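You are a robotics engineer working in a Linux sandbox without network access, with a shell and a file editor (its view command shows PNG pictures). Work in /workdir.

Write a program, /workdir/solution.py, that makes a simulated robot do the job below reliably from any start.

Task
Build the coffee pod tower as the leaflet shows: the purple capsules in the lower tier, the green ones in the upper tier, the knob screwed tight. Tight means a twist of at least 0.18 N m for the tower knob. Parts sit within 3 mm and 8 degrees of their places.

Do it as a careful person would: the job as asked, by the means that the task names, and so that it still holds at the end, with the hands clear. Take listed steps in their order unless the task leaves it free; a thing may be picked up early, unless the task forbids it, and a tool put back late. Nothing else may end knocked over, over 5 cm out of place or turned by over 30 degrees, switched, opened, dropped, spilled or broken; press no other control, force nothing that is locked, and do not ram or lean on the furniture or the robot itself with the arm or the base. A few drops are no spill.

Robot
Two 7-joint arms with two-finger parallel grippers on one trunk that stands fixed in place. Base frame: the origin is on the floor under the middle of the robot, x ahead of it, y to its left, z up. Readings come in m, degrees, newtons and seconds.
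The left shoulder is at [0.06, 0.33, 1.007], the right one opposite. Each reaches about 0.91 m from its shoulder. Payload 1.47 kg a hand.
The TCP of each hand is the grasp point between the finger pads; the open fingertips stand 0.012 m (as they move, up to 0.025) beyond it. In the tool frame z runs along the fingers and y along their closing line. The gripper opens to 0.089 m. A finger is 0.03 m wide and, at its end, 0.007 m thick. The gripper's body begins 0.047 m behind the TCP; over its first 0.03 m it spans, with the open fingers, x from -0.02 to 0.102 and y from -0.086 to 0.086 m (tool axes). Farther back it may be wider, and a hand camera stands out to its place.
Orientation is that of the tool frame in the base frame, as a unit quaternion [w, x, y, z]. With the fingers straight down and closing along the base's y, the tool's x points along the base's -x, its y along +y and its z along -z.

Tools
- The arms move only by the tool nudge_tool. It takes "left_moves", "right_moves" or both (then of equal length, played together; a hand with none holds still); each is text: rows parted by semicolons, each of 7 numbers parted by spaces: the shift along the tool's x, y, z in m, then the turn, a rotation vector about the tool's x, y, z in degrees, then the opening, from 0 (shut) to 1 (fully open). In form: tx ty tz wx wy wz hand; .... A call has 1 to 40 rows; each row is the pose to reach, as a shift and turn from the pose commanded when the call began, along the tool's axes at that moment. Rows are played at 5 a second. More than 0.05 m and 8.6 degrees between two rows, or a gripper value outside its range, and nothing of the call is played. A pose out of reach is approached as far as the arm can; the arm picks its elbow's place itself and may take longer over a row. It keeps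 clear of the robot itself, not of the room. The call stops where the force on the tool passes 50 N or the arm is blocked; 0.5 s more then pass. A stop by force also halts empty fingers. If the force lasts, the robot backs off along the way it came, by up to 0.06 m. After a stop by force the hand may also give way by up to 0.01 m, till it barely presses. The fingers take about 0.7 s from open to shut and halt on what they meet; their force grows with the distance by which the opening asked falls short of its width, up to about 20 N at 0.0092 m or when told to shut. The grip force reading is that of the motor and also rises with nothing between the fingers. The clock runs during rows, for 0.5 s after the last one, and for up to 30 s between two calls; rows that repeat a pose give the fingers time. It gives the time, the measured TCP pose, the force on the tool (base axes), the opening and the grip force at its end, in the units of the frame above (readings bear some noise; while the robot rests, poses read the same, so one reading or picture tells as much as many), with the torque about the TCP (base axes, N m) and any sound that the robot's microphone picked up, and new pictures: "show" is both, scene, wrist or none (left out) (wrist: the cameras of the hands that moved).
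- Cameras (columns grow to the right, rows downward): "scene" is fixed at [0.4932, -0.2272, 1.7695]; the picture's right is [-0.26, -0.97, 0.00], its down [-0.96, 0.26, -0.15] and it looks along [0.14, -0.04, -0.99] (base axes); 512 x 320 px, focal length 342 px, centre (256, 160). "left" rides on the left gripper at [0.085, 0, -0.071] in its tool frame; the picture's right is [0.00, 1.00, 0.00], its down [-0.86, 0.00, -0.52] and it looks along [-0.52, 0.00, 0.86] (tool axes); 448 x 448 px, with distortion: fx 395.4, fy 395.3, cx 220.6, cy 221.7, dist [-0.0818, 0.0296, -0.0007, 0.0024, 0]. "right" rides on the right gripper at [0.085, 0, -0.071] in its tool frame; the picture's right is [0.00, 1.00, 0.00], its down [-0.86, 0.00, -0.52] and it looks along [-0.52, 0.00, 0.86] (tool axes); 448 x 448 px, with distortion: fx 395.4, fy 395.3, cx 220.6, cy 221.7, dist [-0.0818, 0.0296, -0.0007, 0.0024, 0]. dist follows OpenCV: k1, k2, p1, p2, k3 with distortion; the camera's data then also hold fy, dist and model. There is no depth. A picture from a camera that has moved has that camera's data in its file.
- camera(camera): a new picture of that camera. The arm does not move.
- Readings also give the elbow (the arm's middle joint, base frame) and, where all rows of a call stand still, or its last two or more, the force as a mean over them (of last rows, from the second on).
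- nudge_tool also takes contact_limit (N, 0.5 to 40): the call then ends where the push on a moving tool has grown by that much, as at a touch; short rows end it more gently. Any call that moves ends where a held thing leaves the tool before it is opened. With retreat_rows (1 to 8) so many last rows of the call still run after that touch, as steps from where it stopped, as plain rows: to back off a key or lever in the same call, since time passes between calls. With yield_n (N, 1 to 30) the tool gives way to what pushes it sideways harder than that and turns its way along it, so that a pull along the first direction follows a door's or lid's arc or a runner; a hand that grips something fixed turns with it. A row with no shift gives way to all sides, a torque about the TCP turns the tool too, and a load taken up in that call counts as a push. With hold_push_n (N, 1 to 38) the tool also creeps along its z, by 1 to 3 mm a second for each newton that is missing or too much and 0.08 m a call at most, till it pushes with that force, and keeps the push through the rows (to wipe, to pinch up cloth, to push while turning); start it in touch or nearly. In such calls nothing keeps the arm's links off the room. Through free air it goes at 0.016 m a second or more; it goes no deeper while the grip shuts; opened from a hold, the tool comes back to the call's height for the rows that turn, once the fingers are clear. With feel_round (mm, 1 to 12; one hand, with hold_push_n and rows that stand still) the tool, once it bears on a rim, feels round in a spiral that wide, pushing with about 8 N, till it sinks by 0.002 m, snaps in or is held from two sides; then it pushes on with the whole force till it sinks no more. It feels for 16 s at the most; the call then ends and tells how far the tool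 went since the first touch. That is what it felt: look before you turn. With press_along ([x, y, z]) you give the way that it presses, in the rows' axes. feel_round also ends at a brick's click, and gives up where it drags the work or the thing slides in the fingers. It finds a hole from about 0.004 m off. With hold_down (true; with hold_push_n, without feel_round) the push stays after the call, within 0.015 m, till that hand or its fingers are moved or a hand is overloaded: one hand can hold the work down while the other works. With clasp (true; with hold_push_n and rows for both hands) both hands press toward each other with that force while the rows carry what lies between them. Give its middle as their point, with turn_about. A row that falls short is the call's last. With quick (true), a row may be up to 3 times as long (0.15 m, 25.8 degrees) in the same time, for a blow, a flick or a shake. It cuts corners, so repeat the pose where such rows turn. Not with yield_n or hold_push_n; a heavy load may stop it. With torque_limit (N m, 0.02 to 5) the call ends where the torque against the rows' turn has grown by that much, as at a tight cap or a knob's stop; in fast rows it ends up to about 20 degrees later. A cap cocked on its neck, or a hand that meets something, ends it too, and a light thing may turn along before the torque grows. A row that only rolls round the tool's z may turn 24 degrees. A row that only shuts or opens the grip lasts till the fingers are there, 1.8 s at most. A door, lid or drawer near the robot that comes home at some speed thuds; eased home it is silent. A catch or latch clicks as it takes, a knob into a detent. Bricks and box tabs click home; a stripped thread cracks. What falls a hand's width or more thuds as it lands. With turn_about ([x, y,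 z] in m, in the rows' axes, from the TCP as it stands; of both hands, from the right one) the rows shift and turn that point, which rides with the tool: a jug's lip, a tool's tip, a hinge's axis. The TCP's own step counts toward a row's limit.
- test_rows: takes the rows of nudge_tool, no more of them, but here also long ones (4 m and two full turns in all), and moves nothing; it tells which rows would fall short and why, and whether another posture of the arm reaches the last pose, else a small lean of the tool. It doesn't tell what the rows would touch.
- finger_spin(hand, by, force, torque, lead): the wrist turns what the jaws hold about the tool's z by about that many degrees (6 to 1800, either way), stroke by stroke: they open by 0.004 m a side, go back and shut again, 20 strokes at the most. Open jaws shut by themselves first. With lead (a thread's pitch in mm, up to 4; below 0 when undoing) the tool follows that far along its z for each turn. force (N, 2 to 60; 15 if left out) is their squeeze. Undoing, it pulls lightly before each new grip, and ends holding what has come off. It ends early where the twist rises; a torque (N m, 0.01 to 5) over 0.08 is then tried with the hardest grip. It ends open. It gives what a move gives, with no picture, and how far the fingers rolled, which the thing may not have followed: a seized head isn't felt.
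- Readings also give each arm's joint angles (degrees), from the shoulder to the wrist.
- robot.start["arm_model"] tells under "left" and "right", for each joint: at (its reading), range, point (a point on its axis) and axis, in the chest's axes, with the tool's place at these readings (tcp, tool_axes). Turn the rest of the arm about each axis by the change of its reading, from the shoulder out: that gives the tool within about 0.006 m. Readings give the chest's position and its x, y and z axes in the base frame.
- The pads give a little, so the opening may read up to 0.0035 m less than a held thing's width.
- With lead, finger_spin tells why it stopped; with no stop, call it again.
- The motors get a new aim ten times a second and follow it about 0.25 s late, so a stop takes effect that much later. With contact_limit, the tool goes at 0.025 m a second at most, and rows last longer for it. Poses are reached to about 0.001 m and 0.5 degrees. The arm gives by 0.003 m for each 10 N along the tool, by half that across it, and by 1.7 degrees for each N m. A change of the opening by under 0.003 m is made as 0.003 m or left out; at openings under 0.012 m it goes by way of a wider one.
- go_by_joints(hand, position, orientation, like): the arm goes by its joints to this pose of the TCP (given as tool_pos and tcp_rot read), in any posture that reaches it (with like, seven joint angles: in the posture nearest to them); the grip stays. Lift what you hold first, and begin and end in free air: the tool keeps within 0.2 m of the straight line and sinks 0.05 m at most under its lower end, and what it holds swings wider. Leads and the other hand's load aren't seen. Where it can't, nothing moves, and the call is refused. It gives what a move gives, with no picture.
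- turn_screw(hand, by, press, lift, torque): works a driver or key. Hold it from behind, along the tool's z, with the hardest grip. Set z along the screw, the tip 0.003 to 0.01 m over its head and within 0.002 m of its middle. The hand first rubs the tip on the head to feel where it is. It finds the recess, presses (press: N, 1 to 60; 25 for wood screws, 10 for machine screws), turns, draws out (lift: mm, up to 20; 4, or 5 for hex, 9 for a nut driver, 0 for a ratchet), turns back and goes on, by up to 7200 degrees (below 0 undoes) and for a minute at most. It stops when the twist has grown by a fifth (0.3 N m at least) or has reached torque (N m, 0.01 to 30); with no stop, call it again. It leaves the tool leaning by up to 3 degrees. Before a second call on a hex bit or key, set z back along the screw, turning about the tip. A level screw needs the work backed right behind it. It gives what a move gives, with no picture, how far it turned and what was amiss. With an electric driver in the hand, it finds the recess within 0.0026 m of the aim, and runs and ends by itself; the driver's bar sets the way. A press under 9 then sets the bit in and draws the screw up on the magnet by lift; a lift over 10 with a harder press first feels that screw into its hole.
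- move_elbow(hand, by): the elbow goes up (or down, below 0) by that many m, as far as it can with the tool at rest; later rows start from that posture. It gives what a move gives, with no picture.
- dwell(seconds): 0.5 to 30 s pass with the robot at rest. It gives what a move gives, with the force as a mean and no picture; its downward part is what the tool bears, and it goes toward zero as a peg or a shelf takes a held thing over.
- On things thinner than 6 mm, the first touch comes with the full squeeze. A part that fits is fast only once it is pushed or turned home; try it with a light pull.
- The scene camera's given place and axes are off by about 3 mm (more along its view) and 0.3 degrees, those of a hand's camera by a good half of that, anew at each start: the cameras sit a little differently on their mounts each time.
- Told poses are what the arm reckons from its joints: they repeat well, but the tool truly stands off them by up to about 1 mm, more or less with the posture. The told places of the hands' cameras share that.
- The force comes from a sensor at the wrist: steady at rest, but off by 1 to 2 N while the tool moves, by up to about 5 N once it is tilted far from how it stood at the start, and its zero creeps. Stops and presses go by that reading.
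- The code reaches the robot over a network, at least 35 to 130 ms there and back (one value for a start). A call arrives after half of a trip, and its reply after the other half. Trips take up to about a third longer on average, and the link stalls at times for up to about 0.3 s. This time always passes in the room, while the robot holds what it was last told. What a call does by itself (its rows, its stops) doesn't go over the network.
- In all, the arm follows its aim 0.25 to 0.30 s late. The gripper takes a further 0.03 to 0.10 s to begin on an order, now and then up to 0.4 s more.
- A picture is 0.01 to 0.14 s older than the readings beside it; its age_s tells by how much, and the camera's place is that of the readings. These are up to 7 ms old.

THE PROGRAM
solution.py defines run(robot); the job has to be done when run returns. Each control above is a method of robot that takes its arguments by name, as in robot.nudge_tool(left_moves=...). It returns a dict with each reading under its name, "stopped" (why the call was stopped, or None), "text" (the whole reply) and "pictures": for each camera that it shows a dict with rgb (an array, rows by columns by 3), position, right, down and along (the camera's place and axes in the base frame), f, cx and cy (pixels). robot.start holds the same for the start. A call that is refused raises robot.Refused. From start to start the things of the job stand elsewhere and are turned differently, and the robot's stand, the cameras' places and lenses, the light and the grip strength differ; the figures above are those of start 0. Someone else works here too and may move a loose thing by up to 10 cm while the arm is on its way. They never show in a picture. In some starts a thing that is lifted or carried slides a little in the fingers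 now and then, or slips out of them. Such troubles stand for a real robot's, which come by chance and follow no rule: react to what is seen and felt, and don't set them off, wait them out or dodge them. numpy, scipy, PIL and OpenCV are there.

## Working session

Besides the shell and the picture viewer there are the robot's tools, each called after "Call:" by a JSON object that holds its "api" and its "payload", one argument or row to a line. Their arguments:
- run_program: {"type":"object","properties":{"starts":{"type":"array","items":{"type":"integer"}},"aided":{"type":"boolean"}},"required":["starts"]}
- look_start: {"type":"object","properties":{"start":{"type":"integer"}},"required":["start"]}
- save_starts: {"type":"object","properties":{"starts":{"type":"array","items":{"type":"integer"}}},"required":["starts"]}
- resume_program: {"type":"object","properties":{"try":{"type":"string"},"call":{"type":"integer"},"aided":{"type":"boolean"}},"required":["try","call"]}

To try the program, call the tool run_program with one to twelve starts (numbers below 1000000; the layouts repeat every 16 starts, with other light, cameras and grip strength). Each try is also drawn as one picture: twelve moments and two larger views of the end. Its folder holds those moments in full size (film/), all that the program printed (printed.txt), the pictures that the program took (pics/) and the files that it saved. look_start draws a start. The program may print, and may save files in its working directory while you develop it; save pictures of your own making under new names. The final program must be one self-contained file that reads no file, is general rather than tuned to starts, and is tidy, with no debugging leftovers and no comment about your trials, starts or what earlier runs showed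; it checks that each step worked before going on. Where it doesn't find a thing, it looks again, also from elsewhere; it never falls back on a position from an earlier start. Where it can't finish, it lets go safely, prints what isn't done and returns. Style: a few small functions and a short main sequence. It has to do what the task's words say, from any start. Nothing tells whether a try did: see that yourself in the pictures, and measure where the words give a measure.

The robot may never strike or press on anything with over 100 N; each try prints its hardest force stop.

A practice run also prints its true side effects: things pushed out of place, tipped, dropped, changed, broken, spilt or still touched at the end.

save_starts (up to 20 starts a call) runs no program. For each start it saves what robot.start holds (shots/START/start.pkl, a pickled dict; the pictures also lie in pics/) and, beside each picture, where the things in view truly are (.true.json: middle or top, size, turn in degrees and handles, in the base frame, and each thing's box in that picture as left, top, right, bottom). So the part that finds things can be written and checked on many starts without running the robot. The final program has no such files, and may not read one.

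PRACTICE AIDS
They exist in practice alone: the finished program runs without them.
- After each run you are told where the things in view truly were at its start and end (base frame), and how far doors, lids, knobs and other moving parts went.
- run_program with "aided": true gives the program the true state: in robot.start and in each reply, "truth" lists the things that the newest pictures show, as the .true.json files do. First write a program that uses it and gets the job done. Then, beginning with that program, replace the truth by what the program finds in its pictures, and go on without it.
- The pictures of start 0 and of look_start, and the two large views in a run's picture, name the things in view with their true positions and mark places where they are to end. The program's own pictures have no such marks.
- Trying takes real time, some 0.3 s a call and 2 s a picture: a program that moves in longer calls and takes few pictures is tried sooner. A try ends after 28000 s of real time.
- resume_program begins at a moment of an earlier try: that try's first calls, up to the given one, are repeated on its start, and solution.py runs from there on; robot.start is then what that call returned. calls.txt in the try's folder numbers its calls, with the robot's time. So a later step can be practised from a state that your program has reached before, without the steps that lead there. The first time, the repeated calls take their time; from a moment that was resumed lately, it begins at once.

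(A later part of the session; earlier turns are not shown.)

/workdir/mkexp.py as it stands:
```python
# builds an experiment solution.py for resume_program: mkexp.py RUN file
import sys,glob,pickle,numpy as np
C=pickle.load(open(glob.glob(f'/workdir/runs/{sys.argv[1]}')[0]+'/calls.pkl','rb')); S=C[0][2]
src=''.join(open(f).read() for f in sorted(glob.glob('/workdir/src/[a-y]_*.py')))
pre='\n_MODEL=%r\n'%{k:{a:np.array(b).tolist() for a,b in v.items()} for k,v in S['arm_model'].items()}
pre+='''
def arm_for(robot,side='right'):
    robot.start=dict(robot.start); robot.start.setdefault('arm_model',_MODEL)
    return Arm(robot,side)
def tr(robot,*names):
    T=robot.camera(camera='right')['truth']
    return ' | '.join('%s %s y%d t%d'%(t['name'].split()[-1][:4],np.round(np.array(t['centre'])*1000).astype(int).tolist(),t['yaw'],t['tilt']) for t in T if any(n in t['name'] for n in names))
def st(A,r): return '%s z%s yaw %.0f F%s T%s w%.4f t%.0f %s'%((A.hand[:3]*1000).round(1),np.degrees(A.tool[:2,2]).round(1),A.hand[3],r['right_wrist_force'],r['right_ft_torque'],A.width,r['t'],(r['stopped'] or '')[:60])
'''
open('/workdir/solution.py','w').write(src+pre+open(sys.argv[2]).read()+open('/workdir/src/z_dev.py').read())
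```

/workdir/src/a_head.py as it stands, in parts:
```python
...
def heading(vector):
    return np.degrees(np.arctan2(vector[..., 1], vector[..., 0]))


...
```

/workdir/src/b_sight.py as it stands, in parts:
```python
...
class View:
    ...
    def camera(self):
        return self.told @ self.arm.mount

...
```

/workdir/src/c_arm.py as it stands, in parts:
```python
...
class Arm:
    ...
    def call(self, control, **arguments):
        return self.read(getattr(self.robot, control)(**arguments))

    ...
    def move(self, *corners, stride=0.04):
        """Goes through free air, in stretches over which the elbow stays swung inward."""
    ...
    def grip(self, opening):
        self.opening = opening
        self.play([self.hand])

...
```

Call:
{"api": "resume_program", "payload": {
  "try": "013_start5",
  "call": 274,
  "aided": true
}}

```text
start 5: the program ran to its end; ended at 593 s after 15 calls; force stops 0; side effects: none; picture: runs/014_start5/film.png
truly, at the start (base frame, m): pod tower base middle [0.542, -0.203, 0.799], turned -103.0 degrees; pod tier middle [0.593, -0.007, 0.755], turned -117.0 degrees; purple coffee capsule middle [0.351, 0.033, 0.762], turned -90.0 degrees; purple coffee capsule middle [0.4, -0.38, 0.762], turned 99.0 degrees; purple coffee capsule middle [0.35, -0.093, 0.762], turned 87.0 degrees; purple coffee capsule middle [0.321, -0.405, 0.762], turned 96.0 degrees; pod tier middle [0.601, -0.379, 0.755], turned 104.0 degrees; green coffee capsule middle [0.433, -0.056, 0.762], turned 18.0 degrees; green coffee capsule middle [0.368, 0.133, 0.762], turned 73.0 degrees; green coffee capsule middle [0.374, -0.257, 0.762], turned 90.0 degrees; green coffee capsule middle [0.379, -0.178, 0.762],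 turned 117.0 degrees; spacer sleeve middle [0.319, -0.244, 0.756], turned -113.0 degrees; tower knob middle [0.654, -0.197, 0.755], turned 144.0 degrees; label middle [0.51, 0.165, 0.815], turned -90.0 degrees; label feeder middle [0.546, 0.165, 0.777], turned -90.0 degrees; mailer right inner wall middle [0.453, 0.282, 0.741], turned to 0.0 degrees (shut 90.0, open 0.0)
truly, at the end (base frame, m): pod tower base middle [0.54, -0.204, 0.798], turned -106.0 degrees; pod tier middle [0.54, -0.204, 0.831], turned -107.0 degrees; purple coffee capsule middle [0.565, -0.252, 0.779], turned -35.0 degrees; purple coffee capsule middle [0.516, -0.157, 0.779], turned -173.0 degrees; purple coffee capsule middle [0.587, -0.18, 0.779], turned 71.0 degrees; purple coffee capsule middle [0.493, -0.229, 0.779], turned -75.0 degrees; pod tier middle [0.54, -0.205, 0.769], turned 73.0 degrees; green coffee capsule middle [0.565, -0.252, 0.841], turned -38.0 degrees; green coffee capsule middle [0.587, -0.18, 0.841], turned 133.0 degrees; green coffee capsule middle [0.493, -0.229, 0.841], turned 78.0 degrees; green coffee capsule middle [0.517, -0.157, 0.841], turned 134.0 degrees; tower knob middle [0.54, -0.204, 0.872], turned 83.0 degrees; pod tower leaflet middle [0.826, -0.078, 0.873], turned -90.0 degrees; label middle [0.51, 0.165, 0.815], turned -90.0 degrees; label feeder middle [0.546, 0.165, 0.777], turned -90.0 degrees
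truly, parts that move: mailer right inner wall turns from 90 (shut) to 0 (open) degrees: 0 at the start, 0 to 0 on the way, 0 at the end
base [542, -204, 799] y-103 t0 | knob [542, -204, 875] y132 t0
[ 537.2 -203.8  904.4] z[ 0.4 -0.5] yaw -146 F[-0.3, 0.2, 0.0] T[-0.03, -0.05, -0.01] w0.0443 t475  
     base [540, -204, 798] y-105 t0 | caps [565, -251, 841] y-38 t0 | caps [587, -179, 841] y133 t0 | caps [493, -229, 841] y79 t0 | caps [516, -157, 841] y134 t0 | knob [540, -204, 875] y22 t0
[ 540.4 -203.4  903.8] z[ 0.5 -0.6] yaw -136 F[0.1, 0.3, 0.1] T[-0.03, 0.01, -0.02] w0.0443 t496  
     base [540, -204, 798] y-105 t0 | caps [565, -251, 841] y-38 t0 | caps [587, -179, 841] y133 t0 | caps [493, -229, 841] y79 t0 | caps [517, -157, 841] y134 t0 | knob [540, -204, 874] y-87 t0
[ 540.  -203.2  903. ] z[ 0.5 -0.8] yaw -186 F[0.0, 0.4, 0.2] T[-0.06, -0.01, -0.01] w0.0443 t510  
     base [540, -204, 798] y-105 t0 | caps [565, -251, 841] y-38 t0 | caps [587, -179, 841] y133 t0 | caps [493, -229, 841] y79 t0 | caps [517, -157, 841] y134 t0 | knob [540, -204, 874] y163 t0
[ 540.5 -203.3  902.7] z[ 0.7 -1. ] yaw -176 F[0.1, 0.1, 0.2] T[0.0, 0.01, -0.01] w0.0443 t531  
     base [540, -204, 798] y-105 t0 | caps [565, -251, 841] y-38 t0 | caps [587, -179, 841] y133 t0 | caps [493, -229, 841] y79 t0 | caps [517, -157, 841] y134 t0 | knob [540, -204, 873] y53 t0
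[ 539.6 -203.1  902.5] z[ 0.6 -0.7] yaw -166 F[0.3, 0.0, 0.4] T[0.01, 0.03, -0.02] w0.0443 t551  
     base [540, -204, 798] y-106 t0 | caps [565, -251, 841] y-38 t0 | caps [587, -179, 841] y133 t0 | caps [493, -229, 841] y79 t0 | caps [517, -157, 841] y134 t0 | knob [540, -204, 873] y-57 t0
[ 539.6 -203.8  902.2] z[ 0.1 -0.6] yaw -156 F[0.1, 0.3, 0.4] T[-0.04, 0.01, -0.01] w0.0443 t572  
     base [540, -204, 798] y-106 t0 | caps [565, -252, 841] y-38 t0 | caps [587, -180, 841] y133 t0 | caps [493, -229, 841] y78 t0 | caps [517, -157, 841] y134 t0 | knob [540, -204, 873] y-167 t0
[ 539.9 -204.4  902.3] z[-0.2 -0.5] yaw -146 F[0.2, 0.5, 0.2] T[-0.07, 0.02, -0.02] w0.0443 t593  
     base [540, -204, 798] y-106 t0 | caps [565, -252, 841] y-38 t0 | caps [587, -180, 841] y133 t0 | caps [493, -229, 841] y78 t0 | caps [517, -157, 841] y134 t0 | knob [540, -204, 872] y83 t0
```

```bash
cd /workdir && cat > x1.py <<'E'
def rel(robot):
    T={t['name']:t for t in robot.camera(camera='right')['truth']}; b,k=T['pod tower base'],T['tower knob']
    return 'base %s y%d t%d knob z%.3f rel %d'%(b['centre'][:2],b['yaw'],b['tilt'],k['centre'][2],(k['yaw']-b['yaw'])%360)
def roll(A,rows,**k):
    return A.call('nudge_tool',right_moves='; '.join(f'0 0 0 0 0 {a} {w/0.089:.4f}' for a,w in rows),**k)
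def run(robot):
    A=arm_for(robot); print(rel(robot))
    r=roll(A,[(15,0.018),(30,0.018),(30,0.018)]); print(st(A,r))
    A.grip(0.040); print(rel(robot))
    az=heading(A.hand[:3]-A.shoulder)
    A.move(np.array([0.5422,-0.2042,0.902,az+110,0]))
    for k in range(12):
        rows=[(0,0.022)]*4+[(24*j,0.022) for j in range(1,11)]+[(240,0.022)]+[(240,0.040)]*3+[(240-24*j,0.040) for j in range(1,11)]+[(0,0.04)]
        r=roll(A,rows,torque_limit=0.08); print(st(A,r),A.joints.round(),'\n    ',rel(robot) if k%3==0 or r['stopped'] else '')
        if r['stopped']: break
    A.grip(0.040); A.move(np.array([*A.hand[:3],az+60,0])); A.grip(0); print(rel(robot))
    for k in range(10):
        r=roll(A,[(4,0),(4,0),(4,0)]); print(r['right_ft_torque'],r['right_gripper_force'],rel(robot))
    for tq in (0.22,0.25,0.3,0.3,0.35):
        r=A.call('finger_spin',hand='right',by=100,lead=4,torque=tq,force=60); print(tq,st(A,r),r['text'].split('\n')[-3:-1],'\n    ',rel(robot))
E
python3 mkexp.py 013_start5 x1.py
```

```text
(no output)
```

Call:
{"api": "resume_program", "payload": {
  "try": "013_start5",
  "call": 274,
  "aided": true
}}

```text
start 5: the program ran to its end; ended at 668 s after 56 calls; force stops 0; side effects: none; picture: runs/015_start5/film.png
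truly, at the start (base frame, m): pod tower base middle [0.542, -0.203, 0.799], turned -103.0 degrees; pod tier middle [0.593, -0.007, 0.755], turned -117.0 degrees; purple coffee capsule middle [0.351, 0.033, 0.762], turned -90.0 degrees; purple coffee capsule middle [0.4, -0.38, 0.762], turned 99.0 degrees; purple coffee capsule middle [0.35, -0.093, 0.762], turned 87.0 degrees; purple coffee capsule middle [0.321, -0.405, 0.762], turned 96.0 degrees; pod tier middle [0.601, -0.379, 0.755], turned 104.0 degrees; green coffee capsule middle [0.433, -0.056, 0.762], turned 18.0 degrees; green coffee capsule middle [0.368, 0.133, 0.762], turned 73.0 degrees; green coffee capsule middle [0.374, -0.257, 0.762], turned 90.0 degrees; green coffee capsule middle [0.379, -0.178, 0.762], turned 117.0 degrees; spacer sleeve middle [0.319, -0.244, 0.756], turned -113.0 degrees; tower knob middle [0.654, -0.197, 0.755], turned 144.0 degrees; label middle [0.51, 0.165, 0.815], turned -90.0 degrees; label feeder middle [0.546, 0.165, 0.777], turned -90.0 degrees; mailer right inner wall middle [0.453, 0.282, 0.741], turned to 0.0 degrees (shut 90.0, open 0.0)
truly, at the end (base frame, m): pod tower base middle [0.538, -0.203, 0.798], turned 174.0 degrees; pod tier middle [0.538, -0.203, 0.831], turned 172.0 degrees; purple coffee capsule middle [0.497, -0.237, 0.779], turned -113.0 degrees; purple coffee capsule middle [0.579, -0.169, 0.779], turned 108.0 degrees; purple coffee capsule middle [0.572, -0.245, 0.779], turned -7.0 degrees; purple coffee capsule middle [0.505, -0.162, 0.779], turned -152.0 degrees; pod tier middle [0.538, -0.203, 0.769], turned -7.0 degrees; green coffee capsule middle [0.496, -0.236, 0.841], turned -119.0 degrees; green coffee capsule middle [0.569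, -0.245, 0.841], turned 54.0 degrees; green coffee capsule middle [0.506, -0.162, 0.841], turned -2.0 degrees; green coffee capsule middle [0.579, -0.172, 0.841], turned 54.0 degrees; spacer sleeve middle [0.539, -0.203, 0.8], turned 173.0 degrees; tower knob middle [0.538, -0.203, 0.867], turned 23.0 degrees; pod tower leaflet middle [0.826, -0.078, 0.873], turned -90.0 degrees; mailer right front ear middle [0.353, 0.365, 0.741], turned to -0.0 degrees (shut 90.0, open 0.0); mailer right outer wall middle [0.453, 0.357, 0.741], turned to 0.0 degrees (shut 90.0, open 0.0)
truly, parts that move: mailer right inner wall turns from 90 (shut) to 0 (open) degrees: 0 at the start, 0 to 0 on the way, 0 at the end; mailer right front ear turns from 90 (shut) to 0 (open) degrees: -0 at the start, -0 to -0 on the way, -0 at the end; mailer right outer wall turns from 90 (shut) to 0 (open) degrees: 0 at the start, 0 to 0 on the way, 0 at the end; mailer front wall turns from 90 (shut) to 0 (open) degrees: 0 at the start, 0 to 0 on the way, 0 at the end
  110.  116.   27.   59. -130.] 
     
[ 542.4 -204.4  901.9] z[ 0.1 -0.1] yaw 125 F[-0.3, 0.1, 0.3] T[-0.02, -0.04, -0.02] w0.0397 t550  [-101.  -24.  110.  116.   27.   59. -130.] 
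     
[ 541.3 -205.6  902.5] z[-0.2  0.1] yaw 111 F[-2.1, 0.8, 0.8] T[-0.07, -0.04, 0.0] w0.0300 t552 stopped in row 7 (right hand): the torque grew by the amount [-100.  -27.  107.  115.   30.   60. -118.] 
     base [0.54, -0.204] y-146 t0 knob z0.867 rel 235
base [0.541, -0.204] y-146 t1 knob z0.868 rel 235
[-0.01, -0.13, 0.03] 27.6 base [0.543, -0.202] y-149 t1 knob z0.868 rel 235
[0.02, -0.13, 0.03] 27.8 base [0.544, -0.201] y-151 t1 knob z0.868 rel 232
[-0.14, -0.26, 0.07] 27.5 base [0.546, -0.202] y-154 t1 knob z0.868 rel 231
[-0.2, -0.26, 0.06] 28.0 base [0.547, -0.204] y-156 t1 knob z0.868 rel 229
[-0.23, -0.26, 0.03] 27.9 base [0.547, -0.207] y-160 t1 knob z0.868 rel 229
[-0.21, -0.12, -0.02] 28.3 base [0.544, -0.209] y-164 t0 knob z0.868 rel 229
[-0.09, -0.03, 0.01] 27.6 base [0.543, -0.206] y-168 t0 knob z0.867 rel 229
[-0.05, -0.01, 0.07] 27.5 base [0.544, -0.205] y-169 t0 knob z0.867 rel 226
[-0.01, 0.01, 0.09] 28.0 base [0.544, -0.205] y-169 t0 knob z0.867 rel 223
[0.02, -0.02, 0.12] 27.8 base [0.544, -0.205] y-169 t0 knob z0.867 rel 219
0.22 [ 542.2 -206.6  901.8] z[-0.2 -0. ] yaw -66 F[0.1, 0.2, -0.1] T[-0.04, 0.01, -0.01] w0.0443 t578  ['chest axes: [[1.0, 0.0, 0.0], [0.0, 1.0, 0.0], [0.0, 0.0, 1.0]]', 'fingers rolled: 100.0'] 
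     base [0.543, -0.209] y100 t0 knob z0.867 rel 211
0.25 [ 542.4 -206.3  901.5] z[ 0.2 -0. ] yaw -97 F[-0.2, 0.3, 0.1] T[-0.04, -0.03, -0.02] w0.0448 t593 the twist at the wrist rose to the torque asked for ['fingers rolled: 16.0', 'strokes: 2'] 
     base [0.542, -0.209] y74 t0 knob z0.867 rel 209
0.3 [ 542.3 -205.1  900.8] z[ 0.1 -0.2] yaw -148 F[0.3, 0.2, 0.3] T[-0.02, 0.05, -0.01] w0.0443 t612  ['chest axes: [[1.0, 0.0, 0.0], [0.0, 1.0, 0.0], [0.0, 0.0, 1.0]]', 'fingers rolled: 100.0'] 
     base [0.541, -0.206] y-6 t0 knob z0.867 rel 209
0.3 [ 541.3 -204.2  900.4] z[ 0.1 -0.6] yaw -130 F[0.0, 0.2, 0.1] T[-0.04, 0.01, -0.01] w0.0443 t652  ['chest axes: [[1.0, 0.0, 0.0], [0.0, 1.0, 0.0], [0.0, 0.0, 1.0]]', 'fingers rolled: 100.0'] 
     base [0.54, -0.205] y-98 t0 knob z0.867 rel 208
0.35 [ 540.4 -202.3  899.9] z[ 0.3 -0.7] yaw -169 F[0.2, 0.3, 0.0] T[-0.05, 0.03, -0.02] w0.0443 t668  ['chest axes: [[1.0, 0.0, 0.0], [0.0, 1.0, 0.0], [0.0, 0.0, 1.0]]', 'fingers rolled: 100.0'] 
     base [0.538, -0.203] y174 t0 knob z0.867 rel 209
```

```bash
cd /workdir && ls && ls runs && wc -l src/* && cat src/a_head.py src/b_hand.py src/b_parts.py
```

```text
build.sh
dev.py
e1.py
e2.py
e3.py
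e4.py
e5.py
e6.py
e7.py
e8.py
e9.py
fake.py
kin.py
lg.py
lib0.py
lib1.py
mkexp.py
mont.py
offline.py
pics
runs
short.sh
shots
solution.py
src
start0
t.py
t2.py
truth.py
v
viz.py
x1.py
002_start0
003_start2
004_start2
005_start2
006_start2
007_start2
008_start2
009_start2
010_start0
010_start1
010_start2
010_start3
010_start4
010_start5
010_start6
010_start7
011_start2
011_start4
012_start0
012_start13
012_start15
012_start5
012_start6
012_start7
012_start9
013_start0
013_start2
013_start5
013_start6
013_start7
013_start9
014_start5
015_start5
   90 src/a_head.py
   27 src/b_hand.py
   93 src/b_parts.py
  171 src/b_sight.py
   94 src/c_arm.py
  102 src/d_scene.py
  120 src/e_plan.py
  271 src/f_job.py
   31 src/z_dev.py
  999 total
"""Builds the coffee pod tower. Lengths are in metres, angles in degrees.

A hand pose is (x, y, z, yaw, lean): yaw is the side to which its camera stands out, and lean
swings the fingers from straight down toward that side. A part's pose is a 4 x 4 matrix whose
origin is the middle of the face that the part stands on.
"""
from copy import copy
from dataclasses import dataclass
from itertools import product

import cv2
import numpy as np
from scipy import ndimage
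from scipy.spatial.transform import Rotation

TABLE = 0.74
TRAVEL = 0.94
FULL_OPENING = 0.089
SWING = 38
UP = np.array([0.0, 0.0, 1.0])
RISE = np.array([0.0, 0.0, 1.0, 0.0, 0.0])


class Failed(Exception):
    """A step did not work."""


# ---------------------------------------------------------------- geometry

def rotation(vector):
    vector = np.radians(vector)
    return Rotation.from_rotvec(vector.reshape(-1, 3)).as_matrix().reshape(*vector.shape, 3)


def rotation_vector(matrix):
    vector = Rotation.from_matrix(matrix.reshape(-1, 3, 3)).as_rotvec(degrees=True)
    return vector.reshape(matrix.shape[:-1])


def frame(position=(0, 0, 0), turn=(0, 0, 0)):
    position, turn = np.broadcast_arrays(position, turn)
    pose = np.zeros((*position.shape[:-1], 4, 4))
    pose[..., :3, :3], pose[..., :3, 3], pose[..., 3, 3] = rotation(turn), position, 1
    return pose


def moved(pose, points):
    return points @ np.swapaxes(pose[..., :3, :3], -1, -2) + pose[..., None, :3, 3]


def tool_frame(hand):
    hand = np.asarray(hand, float)
    return (frame(hand[..., :3], hand[..., 3:4] * UP) @ frame(turn=(180, 0, 0))
            @ frame(turn=hand[..., 4:5] * (0, 1, 0)))


def hand_pose(tool, near_yaw):
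    yaw = near_yaw + wrap(heading(tool[..., :3, 1]) + 90 - near_yaw)
    lean = np.degrees(np.arctan2(tool[..., 2, 0], -tool[..., 2, 2]))
    return np.concatenate([tool[..., :3, 3], np.stack([yaw, lean], -1)], -1)


def unit(vector):
    return vector / (np.linalg.norm(vector, axis=-1, keepdims=True) + 1e-12)


def heading(vector):
    return np.degrees(np.arctan2(vector[..., 1], vector[..., 0]))


def wrap(angle, period=360):
    return (angle + period / 2) % period - period / 2


def distance(a, b):
    return np.linalg.norm(a[..., :2, 3] - b[..., :2, 3], axis=-1)


def steps(start, corners, stride=0.04, turn=8.0):
    """Hand poses along straight lines through the corners."""
    path = []
    for end in corners:
        change = end - start
        count = max(np.linalg.norm(change[..., :3], axis=-1).max() / stride,
                    np.linalg.norm(change[..., 3:], axis=-1).max() / turn)
        if count > 1e-6:
            path += [start + change * k / np.ceil(count) for k in range(1, int(np.ceil(count)) + 1)]
        start = end
    return path


def fingertip(width):
    """How far the fingertips stand beyond the TCP."""
    return np.interp(width, (0.03, 0.05, 0.062, 0.089), (0.025, 0.023, 0.0207, 0.013))


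def hand_boxes(width):
    """The hand at an opening, as boxes in the tool's frame; the first six are its fingers."""
    gap, tip, knuckle = width * 500, fingertip(width) * 1000, 54 + width * 370
    fingers = [((-15, 15), (gap, gap + 7), (tip - 12, tip)), ((-15, 15), (gap, gap + 11), (tip - 30, tip - 12)),
               ((-15, 15), (gap, gap + 24), (tip - 60, tip - 30))]
    boxes = [(x, np.multiply(y, side), z) for x, y, z in fingers for side in (-1, 1)]
    boxes += [((-16, 16), (-knuckle, knuckle), (-80, -45)), ((-22, 22), (-52, 52), (-80, -45)),
              ((-38, 38), (-52, 52), (-180, -80)), ((-58, -34), (-18, 18), (-120, -80)),
              ((70, 112), (-17, 17), (-102, -61)), ((37, 75), (-10, 10), (-125, -90))]
    return [box("", *sides)[1] for sides in boxes]



def hand_points(width):
    """Points all over the hand's surface."""
    points = []
    for corners in hand_boxes(width):
        low, high = corners.min(axis=0), corners.max(axis=0)
        grid = np.stack(np.meshgrid(*map(np.linspace, low, high, ((high - low) / 0.009).astype(int) + 2)), -1)
        points.append(grid[((grid == low) | (grid == high)).any(axis=-1)])
    return np.vstack(points)

# ---------------------------------------------------------------- the things, as convex solids

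# The colour step from outside a solid to inside it; a step of zero stands for any change.
STEPS = {"dark": (-0.6, -0.6, -0.6), "light": (0.6, 0.6, 0.6), "hole": (-0.6, -0.6, -0.6),
         "brown": (0.7, 0, -0.7), "body": (0, 0, 0), "face": (0, 0, 0), "metal": (0, 0, 0)}


def lathe(tone, *rings, at=(0, 0), sides=32):
    """A solid from (half width, height) rings, in millimetres."""
    angles = (np.arange(sides) + 0.5) * 2 * np.pi / sides
    circle = np.c_[np.cos(angles), np.sin(angles)] * (np.sqrt(2) if sides == 4 else 1.003)
    return tone, np.vstack([np.c_[circle * radius + at, np.full(sides, z)] for radius, z in rings]) / 1000


def box(tone, x, y, z, turn=0):
    corners = np.stack(np.meshgrid(x, y, z), -1).reshape(-1, 3) / 1000
    return tone, corners @ rotation(turn * UP).T


CUPS = 54.0 * np.array([(1, 1), (-1, 1), (-1, -1), (1, -1)]) / np.sqrt(2)
CAPSULE = [lathe("body", (17.5, 0), (22, 43)), lathe("face", (25, 45)),
           lathe("light", (21.6, 45)), lathe("dark", (20.2, 45))]


@dataclass(eq=False)
class Kind:
    name: str
    solids: list
    colour: str           # the layer of a picture in which it stands out ...
    pattern: list         # ... as these flat solids, each with its value
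    level: float          # ... at this height over the table
    turns: tuple = (0,)   # turns of the pattern to try
    guesses: tuple = (0,)  # further turns from which to fit the outline
    width: float = 0.0    # between the fingers
    hold: float = 0.0     # where on its axis they hold it
    lying: tuple = ()     # on its side: the height of its origin and the rise of its axis

    @property
    def height(self):
        return max(corners[:, 2].max() for _, corners in self.solids)

    @property
    def radius(self):
        return max(np.hypot(*corners.T[:2]).max() for _, corners in self.solids)


BASE = Kind("base", [lathe("body", (58, 0), (58, 13.5)), lathe("face", (58, 13.5)),
                     *[lathe("metal", (5, low), (5, high), sides=4) for low, high in ((13.5, 44), (44, 76), (76, 104))],
                     lathe("light", (5, 104), (3.3, 106.3), sides=4),
                     lathe("metal", (4.1, 106.3), (4.1, 115.3), (3.2, 117.5)), lathe("light", (3.2, 117.5))],
            "red", [lathe(0, (68, 0)), lathe(1, (58, 0))], 0.014)
TIER = Kind("tier", [*[box("dark", (-40, 40), (-4, 4), (0, 8), turn) for turn in (45, 135)],
                     *[lathe("dark", (22, 0), (22, 16), at=cup) for cup in CUPS],
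                     lathe("dark", (11, 0), (11, 30)), lathe("face", (11, 30)), lathe("hole", (5.5, 30), sides=4)],
            "grey", [lathe(0, (80, 0)), lathe(-1, (14, 0)), *[lathe(-1, (22, 0), at=cup) for cup in CUPS]], 0.012,
            tuple(range(0, 90, 10)), (0,), 0.022, 0.027)
SPACER = Kind("spacer", [lathe("metal", (11, 0), (11, 32)), lathe("face", (11, 32)), lathe("hole", (5.5, 32), sides=4)],
              "blue", [lathe(0, (24, 0)), lathe(-1, (12, 0))], 0.022, (0,), (0, 30, 60), 0.022, 0.032, (0.011, 0))
KNOB = Kind("knob", [lathe("metal", (8, 0), (8, 23)), lathe("brown", (9, 23), (15, 29), (15, 40), (12, 43))],
            "brown", [lathe(0, (26, 0)), lathe(1, (13, 0))], 0.022, (0,), (0,), 0.030, 0.035, (0.015, 0))
PURPLE, GREEN = (Kind(f"{colour} capsule", CAPSULE, colour, [lathe(0, (35, 0)), lathe(1, (25, 0))], 0.040,
                      (0,), (0,), 0.050, 0.041, (0.0173, 9.5)) for colour in ("purple", "green"))
LEAFLET = Kind("leaflet", [("light", np.array([(z * 0.7 + back, y, z) for y in (-0.21, 0.21) for back in (0, 0.003)
                                               for z in (low, low + 0.0265)])) for low in np.arange(10) * 0.0265],
               "red", [box(0, (-12, 12), (-250, 250), 0), box(1, (0, 12), (-210, 210), 0)], 0.004, tuple(range(-30, 31, 2)))
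FEEDER = Kind("label feeder", [box("dark", (-23, 95), (-60, 60), (0, 75)), box("light", (-47, 47), (-47, 47), (75,))],
              "red", [box(0, (-54, 102), (-66, 66), 0), box(-1, (-23, 95), (-60, 60), 0), box(1, (-47, 47), (-47, 47), 0)],
              0.075, tuple(range(0, 360, 10)), (0, 90, 180, 270))

# Each part, which part of the tower it rests on, and where on that (mm).
LEAFLET_STEPS = [(TIER, 0, (0, 0, 13.5)), *[(PURPLE, 1, (*cup, 3)) for cup in CUPS], (SPACER, 1, (0, 0, 30)),
                 (TIER, 6, (0, 0, 32)), *[(GREEN, 7, (*cup, 3)) for cup in CUPS], (KNOB, 7, (0, 0, 40))]


@dataclass(eq=False)
class Thing:
    kind: Kind
    pose: np.ndarray
    support: float = 0.0  # the share of its outline that the pictures bear out

    @property
    def solids(self):
        return [(tone, moved(self.pose, corners)) for tone, corners in self.kind.solids]

    @property
    def middle(self):
        return self.pose @ frame(UP * self.kind.height / 2)

    @property
    def lies(self):
        return self.pose[2, 2] < 0.7
```

```bash
cd /workdir && cat src/b_sight.py src/c_arm.py
```

```text
# ---------------------------------------------------------------- seeing

CELL = 0.002
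MAP_CORNER, MAP_SHAPE = np.array([0.1, -0.8]), (550, 750)


def cells(points):
    """Places on the table map, as (column, row)."""
    return ((points[..., :2] - MAP_CORNER) / CELL)[..., ::-1]


def paint(canvas, pixels, value):
    hull = cv2.convexHull(np.round(pixels * 16).astype(np.int32))
    return cv2.fillConvexPoly(canvas, hull, float(value), shift=4)


class View:
    """A new picture from a hand's camera, freed of distortion."""

    def __init__(self, arm):
        picture = arm.robot.camera(camera=arm.side)["pictures"][arm.side]
        self.arm, self.tool, self.gap = arm, arm.tool, arm.width / 2
        self.told = np.eye(4)
        self.told[:3] = np.array([picture[key] for key in ("right", "down", "along", "position")]).T
        self.lens = np.array([[picture["f"], 0, picture["cx"]], [0, picture["fy"], picture["cy"]], [0, 0, 1]])
        rgb = cv2.undistort(picture["rgb"].astype(np.float32), self.lens, np.array(picture["dist"]))
        self.rgb = cv2.GaussianBlur(rgb, (0, 0), 0.8)
        self.free = np.ones(rgb.shape[:2], np.uint8)
        for corners in hand_boxes(arm.width)[:6]:
            paint(self.free, self.project(moved(self.tool, corners)), 0)
        self.free = cv2.erode(self.free, np.ones((7, 7)), borderValue=0)
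        self.hidden = []

    @property
    def camera(self):
        return self.told @ self.arm.mount

    def project(self, points, motion=np.eye(4), slip=np.eye(4)):
        pixels = moved(np.linalg.inv(self.camera @ slip) @ motion, points) @ self.lens.T
        return pixels[..., :2] / np.maximum(pixels[..., 2:], 0.01)

    def layer(self, colour):
        red, green, blue = np.log(self.rgb + 25).transpose(2, 0, 1)
        if colour in ("red", "grey"):
            light = red if colour == "red" else green
            return light - np.median(light[self.free > 0])
        tints = {"purple": np.minimum(red, blue) - green, "green": green - np.maximum(red, blue),
                 "brown": np.minimum(red - green, (red - blue) / 2), "blue": (blue - red) / 2}
        return np.clip(tints[colour], 0, 0.25) * 3


def table_map(views, colour, level):
    """The mean of the views' layers, laid on a level plane; and where any of them shows it."""
    total, count = np.zeros((2, *MAP_SHAPE), np.float32)
    plane = np.array([[0, CELL, MAP_CORNER[0]], [CELL, 0, MAP_CORNER[1]], [0, 0, TABLE + level], [0, 0, 1]])
    for view in views:
        warp = view.lens @ (np.linalg.inv(view.camera) @ plane)[:3]
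        seen = cv2.warpPerspective(np.dstack([view.layer(colour) * view.free, view.free]), warp, MAP_SHAPE[::-1],
                                   flags=cv2.INTER_LINEAR | cv2.WARP_INVERSE_MAP)
        total += seen[..., 0]
        count += seen[..., 1]
    return total / np.maximum(count, 1), count > 0


def outline(view, solids):
    """Points on the visible edges of the solids, with their normals in the picture and their colour steps."""
    eye = view.camera[2, 3]
    edges, hulls = [], []
    for index, (tone, corners) in enumerate(sorted(solids, key=lambda s: -round(eye - s[1][:, 2].max(), 4)) + view.hidden):
        pixels = view.project(corners)
        first = cv2.convexHull(pixels.astype(np.float32), returnPoints=False)[:, 0]
        second = np.roll(first, -1)
        sides = pixels[second] - pixels[first]
        normals = unit(sides[:, ::-1] * (1, -1))
        hulls.append((index, tone, pixels[first], normals))
        if index < len(solids):
            ends = np.r_[0, np.cumsum(np.linalg.norm(sides, axis=1))]
            side, share = np.divmod(np.interp(np.arange(1, ends[-1], max(3, ends[-1] / 150)), ends, range(len(ends))), 1)
            side = side.astype(int)
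            points = corners[first[side]] + (corners[second[side]] - corners[first[side]]) * share[:, None]
            edges.append((points, normals[side], np.full(len(side), index), np.full(len(side), tone, "U8")))
    points, normals, owners, tones = map(np.concatenate, zip(*edges))
    pixels = view.project(points)
    inside = ((pixels > 6) & (pixels < np.array(view.free.shape[::-1]) - 7)).all(axis=1)
    between = abs(moved(np.linalg.inv(view.tool), points)[:, 1]) < view.gap + 0.002
    keep = inside & (between | (view.free[tuple((pixels * inside[:, None]).astype(int).T[::-1])] > 0))
    for index, tone, corners, outward in hulls:
        depth = (pixels @ outward.T - (corners * outward).sum(axis=1)).max(axis=1)
        keep &= (depth > 0.7) | (owners == index) | ((owners > index) & (tones != tone))
    return points[keep], normals[keep], np.array([STEPS[tone] for tone in tones[keep]]).reshape(-1, 3)


def find_edges(view, pixels, normals, steps, reach):
    """How far along each normal the picture has such an edge, and how strong that is."""
    offsets = np.arange(-reach - 1, reach + 1.1, 0.5)
    places = (pixels[:, None] + normals[:, None] * offsets[:, None]).astype(np.float32)
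    profile = cv2.remap(view.rgb, places, None, cv2.INTER_LINEAR, borderMode=cv2.BORDER_REPLICATE)
    change, offsets = (profile[:, :-4] - profile[:, 4:]) / 2, offsets[2:-2]
    strength = np.where(steps.any(axis=1)[:, None], (change * steps[:, None]).sum(-1), np.linalg.norm(change, axis=-1))
    peaks = (strength >= np.roll(strength, 1, 1)) & (strength >= np.roll(strength, -1, 1)) & (abs(offsets) < reach)
    best = (peaks * np.sqrt(np.maximum(strength, 0)) * (1 - 0.6 * (offsets / reach) ** 2)).argmax(axis=1)
    before, peak, after = (strength[np.arange(len(best)), (best + k) % len(offsets)] for k in (-1, 0, 1))
    shift = 0.25 * (after - before) / np.maximum(2 * peak - before - after, 1e-3)
    return offsets[best] + np.clip(shift, -0.25, 0.25), np.clip(peak / 3 - 0.5, 0, 1) * (best > 0)


def fit(views, things, spread, pivot=None, reaches=(10, 7, 5, 3, 3), mount_spread=(0,) * 6):
    """Shifts and turns the things together till their outlines lie on the pictures' edges.

    spread is the expected error along and about the pivot's axes. With mount_spread, the camera's
    place on its hand is corrected too.
    """
    pivot = frame(things[0].middle[:3, 3]) if pivot is None else pivot
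    spread, change = np.r_[spread, mount_spread], np.zeros(12)
    solids = [solid for thing in things for solid in thing.solids]
    for reach in reaches:
        trials = (change + np.vstack([np.zeros(12), np.eye(12) / 100])) * spread
        nudges = frame(trials[:, 6:9], trials[:, 9:])
        motions = pivot @ frame(trials[:, :3], trials[:, 3:6]) @ np.linalg.inv(pivot)
        found = [(np.zeros((1, 12)), [0], [0])]
        for view in views:
            seen_as = view.camera @ np.linalg.inv(view.camera @ nudges[0]) @ motions[0]
            points, normals, steps = outline(view, [(tone, moved(seen_as, corners)) for tone, corners in solids])
            if len(points) > 10:
                pixels = view.project(moved(np.linalg.inv(seen_as), points), motions, nudges)
                found.append((((pixels[1:] - pixels[0]) * normals).sum(-1).T * 100,
                              *find_edges(view, pixels[0], normals, steps, reach)))
        slopes, misses, weights = map(np.concatenate, zip(*found))
        step = np.zeros(12)
        for _ in range(4):
            left = misses - slopes @ step
            weighted = slopes.T * weights / (1 + (3 * left / reach) ** 2) ** 2 * min(1, 100 / len(weights))
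            step = np.linalg.solve(weighted @ slopes + np.eye(12), weighted @ misses - change)
        change += step
    change *= spread
    views[0].arm.mount = views[0].arm.mount @ frame(change[6:9], change[9:])
    motion = pivot @ frame(change[:3], change[3:6]) @ np.linalg.inv(pivot)
    support = (weights * np.exp(-(left / 1.5) ** 2)).sum() / max(len(weights), 40)
    return [Thing(thing.kind, motion @ thing.pose, support) for thing in things]


ON_TABLE = (0.01, 0.01, 0, 0, 0, 20)


def best_fit(views, guesses, spread=ON_TABLE, pivot=None):
    return max((fit(views, [guess], spread, pivot)[0] for guess in guesses), key=lambda thing: thing.support)


def candidates(views, kind, allowed=True):
    """The places, with a turn, where the table map looks most like the kind's pattern."""
    layer, seen = table_map(views, kind.colour, kind.level)
    layer += 0.04 * (-1.0) ** np.add.outer(*map(np.arange, MAP_SHAPE)).astype(np.float32)
    scores = []
    for turn in kind.turns:
        shapes = [(value, (corners @ rotation(turn * UP).T)[:, 1::-1] / CELL) for value, corners in kind.pattern]
        half = int(abs(shapes[0][1]).max()) + 1
        pattern, mask = np.zeros((2, 2 * half + 1, 2 * half + 1), np.float32)
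        for value, pixels in shapes:
            paint(pattern, pixels + half, value)
            paint(mask, pixels + half, 1)
        mask /= mask.sum()
        pattern = (pattern - (pattern * mask).sum()) * mask
        variance = cv2.filter2D(layer ** 2, -1, mask) - cv2.filter2D(layer, -1, mask) ** 2
        scores.append(cv2.filter2D(layer, -1, pattern) / np.sqrt(variance * (pattern ** 2 / (mask + 1e-9)).sum()) * seen)
    score = np.max(scores, axis=0) * allowed
    peaks = np.argwhere((score == ndimage.maximum_filter(score, 21)) & (score > 0.3))
    peaks = sorted(map(tuple, peaks), key=lambda peak: -score[peak])
    return [(score[peak], frame((*(MAP_CORNER + np.array(peak) * CELL), TABLE),
                                UP * kind.turns[np.argmax([each[peak] for each in scores])])) for peak in peaks]


# ---------------------------------------------------------------- the arms

class Arm:
    def __init__(self, robot, side):
        self.robot, self.side = robot, side
        self.outward = 1 if side == "left" else -1
        self.model = {key: np.array(value) for key, value in robot.start["arm_model"][side].items()}
        self.chest = np.array(robot.start["chest position"])
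        self.shoulder = self.chest + self.model["point"][0]
        self.mount = np.eye(4)  # the correction of the camera's told place
        self.held = None        # the part in the fingers, with its pose in the tool's frame
        self.read(robot.start)
        self.opening = self.width

    def read(self, reply):
        w, x, y, z = reply[f"{self.side}_tcp_rot"]
        self.tool = frame(reply[f"{self.side}_tool_pos"], Rotation.from_quat([x, y, z, w]).as_rotvec(degrees=True))
        self.width = reply[f"{self.side}_width"]
        self.joints = np.array(reply[f"{self.side}_joint angles"])
        self.hand = hand_pose(self.tool, heading(self.tool[:3, 3] - self.shoulder) + self.outward * self.joints[6])
        return reply

    def call(self, control, **arguments):
        return self.read(getattr(self.robot, control)(**arguments))

    def play(self, path, **options):
        shifts = np.linalg.inv(self.tool) @ tool_frame(path)
        rows = np.c_[shifts[:, :3, 3], rotation_vector(shifts[:, :3, :3]),
                     np.full(len(path), min(self.opening / FULL_OPENING, 1))]
        text = "; ".join(" ".join(f"{value:.5f}" for value in row) for row in rows)
        return self.call("nudge_tool", **{f"{self.side}_moves": text}, **options)["stopped"]

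    def move(self, *corners, stride=0.04):
        """Goes through free air, in stretches over which the elbow stays swung inward."""
        path = np.array(steps(self.hand, corners, stride) + [corners[-1]])
        while len(path):
            swing, _, drop = self.elbow(self.links(self.joints)[1])
            if swing > 0 and abs(swing - SWING) > 10 and abs(drop) > 0.01:
                self.call("move_elbow", hand=self.side, by=-float(drop))
            swings = self.elbow(self.links(self.predict(self.joints, path[:40]))[1])[0]
            fine = (abs(swings - SWING) < 20) | (swing <= 0)
            fine &= abs(path[:40, 3:] - self.hand[3:]).sum(axis=1) < 165
            count = max(int(np.cumprod(fine).sum()), min(2, len(path)))
            stopped = self.play(path[:count])
            if stopped or np.linalg.norm((self.hand - path[count - 1]) / (0.008, 0.008, 0.008, 4, 4)) > 1:
                raise Failed(stopped or f"the {self.side} hand fell short of its pose")
            path = path[count:]

    def grip(self, opening):
        self.opening = opening
        self.play([self.hand])

    def links(self, joints):
        """The tool's frame, and a point on each joint's axis with that axis."""
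        turned = frame(np.broadcast_to(self.chest, (*joints.shape[:-1], 3)))
        points, axes = [], []
        for k, (point, axis) in enumerate(zip(self.model["point"], self.model["axis"])):
            points.append(turned[..., :3, :3] @ point + turned[..., :3, 3])
            axes.append(turned[..., :3, :3] @ axis)
            turn = (joints[..., k:k + 1] - self.model["at"][k]) * axis
            turned = turned @ frame(point, turn) @ frame(-point)
        tool = turned @ frame(self.model["tcp"], rotation_vector(self.model["tool_axes"].T))
        return tool, np.stack(points, -2), np.stack(axes, -2)

    def elbow(self, points):
        """The elbow's swing toward the robot's middle, its shift per radian, and its drop to SWING."""
        shoulder, elbow, wrist = points[..., 0, :], points[..., 3, :], points[..., 4, :]
        axis = unit(wrist - shoulder)
        inward = unit(np.cross(axis, UP)) * self.outward
        upward = unit(UP - axis * axis[..., 2:])
        across, above = (((elbow - shoulder) * way).sum(-1) for way in (inward, upward))
        drop = upward[..., 2] * (above - np.hypot(across, above) * np.cos(np.radians(SWING)))
        return np.degrees(np.arctan2(across, above)), inward * above[..., None] - upward * across[..., None], drop

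    def predict(self, joints, path, keep_swing=False):
        """The joint angles along a path: the arm makes the least joint motion that gets there."""
        history = []
        for hand in path:
            tool, points, axes = self.links(joints)
            goal = tool_frame(hand)
            turn = rotation_vector(goal[..., :3, :3] @ np.swapaxes(tool[..., :3, :3], -1, -2))
            error = np.concatenate([goal[..., :3, 3] - tool[..., :3, 3], np.radians(turn)], -1)
            effect = np.concatenate([np.cross(axes, tool[..., None, :3, 3] - points), axes], -1)
            if keep_swing:
                swing, shift, _ = self.elbow(points)
                along = (np.cross(axes, points[..., 3:4, :] - points) * unit(shift)[..., None, :]).sum(-1)
                effect = np.concatenate([effect, (along * (np.arange(7) < 3))[..., None]], -1)
                missing = np.radians(SWING - swing) * np.linalg.norm(shift, axis=-1)
                error = np.concatenate([error, missing[..., None] / 2], -1)
            square = np.swapaxes(effect, -1, -2) @ effect + 1e-4 * np.eye(effect.shape[-1])
            joints = joints + np.degrees(effect @ np.linalg.solve(square, error[..., None]))[..., 0]
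            history.append(joints)
        return np.array(history)
```

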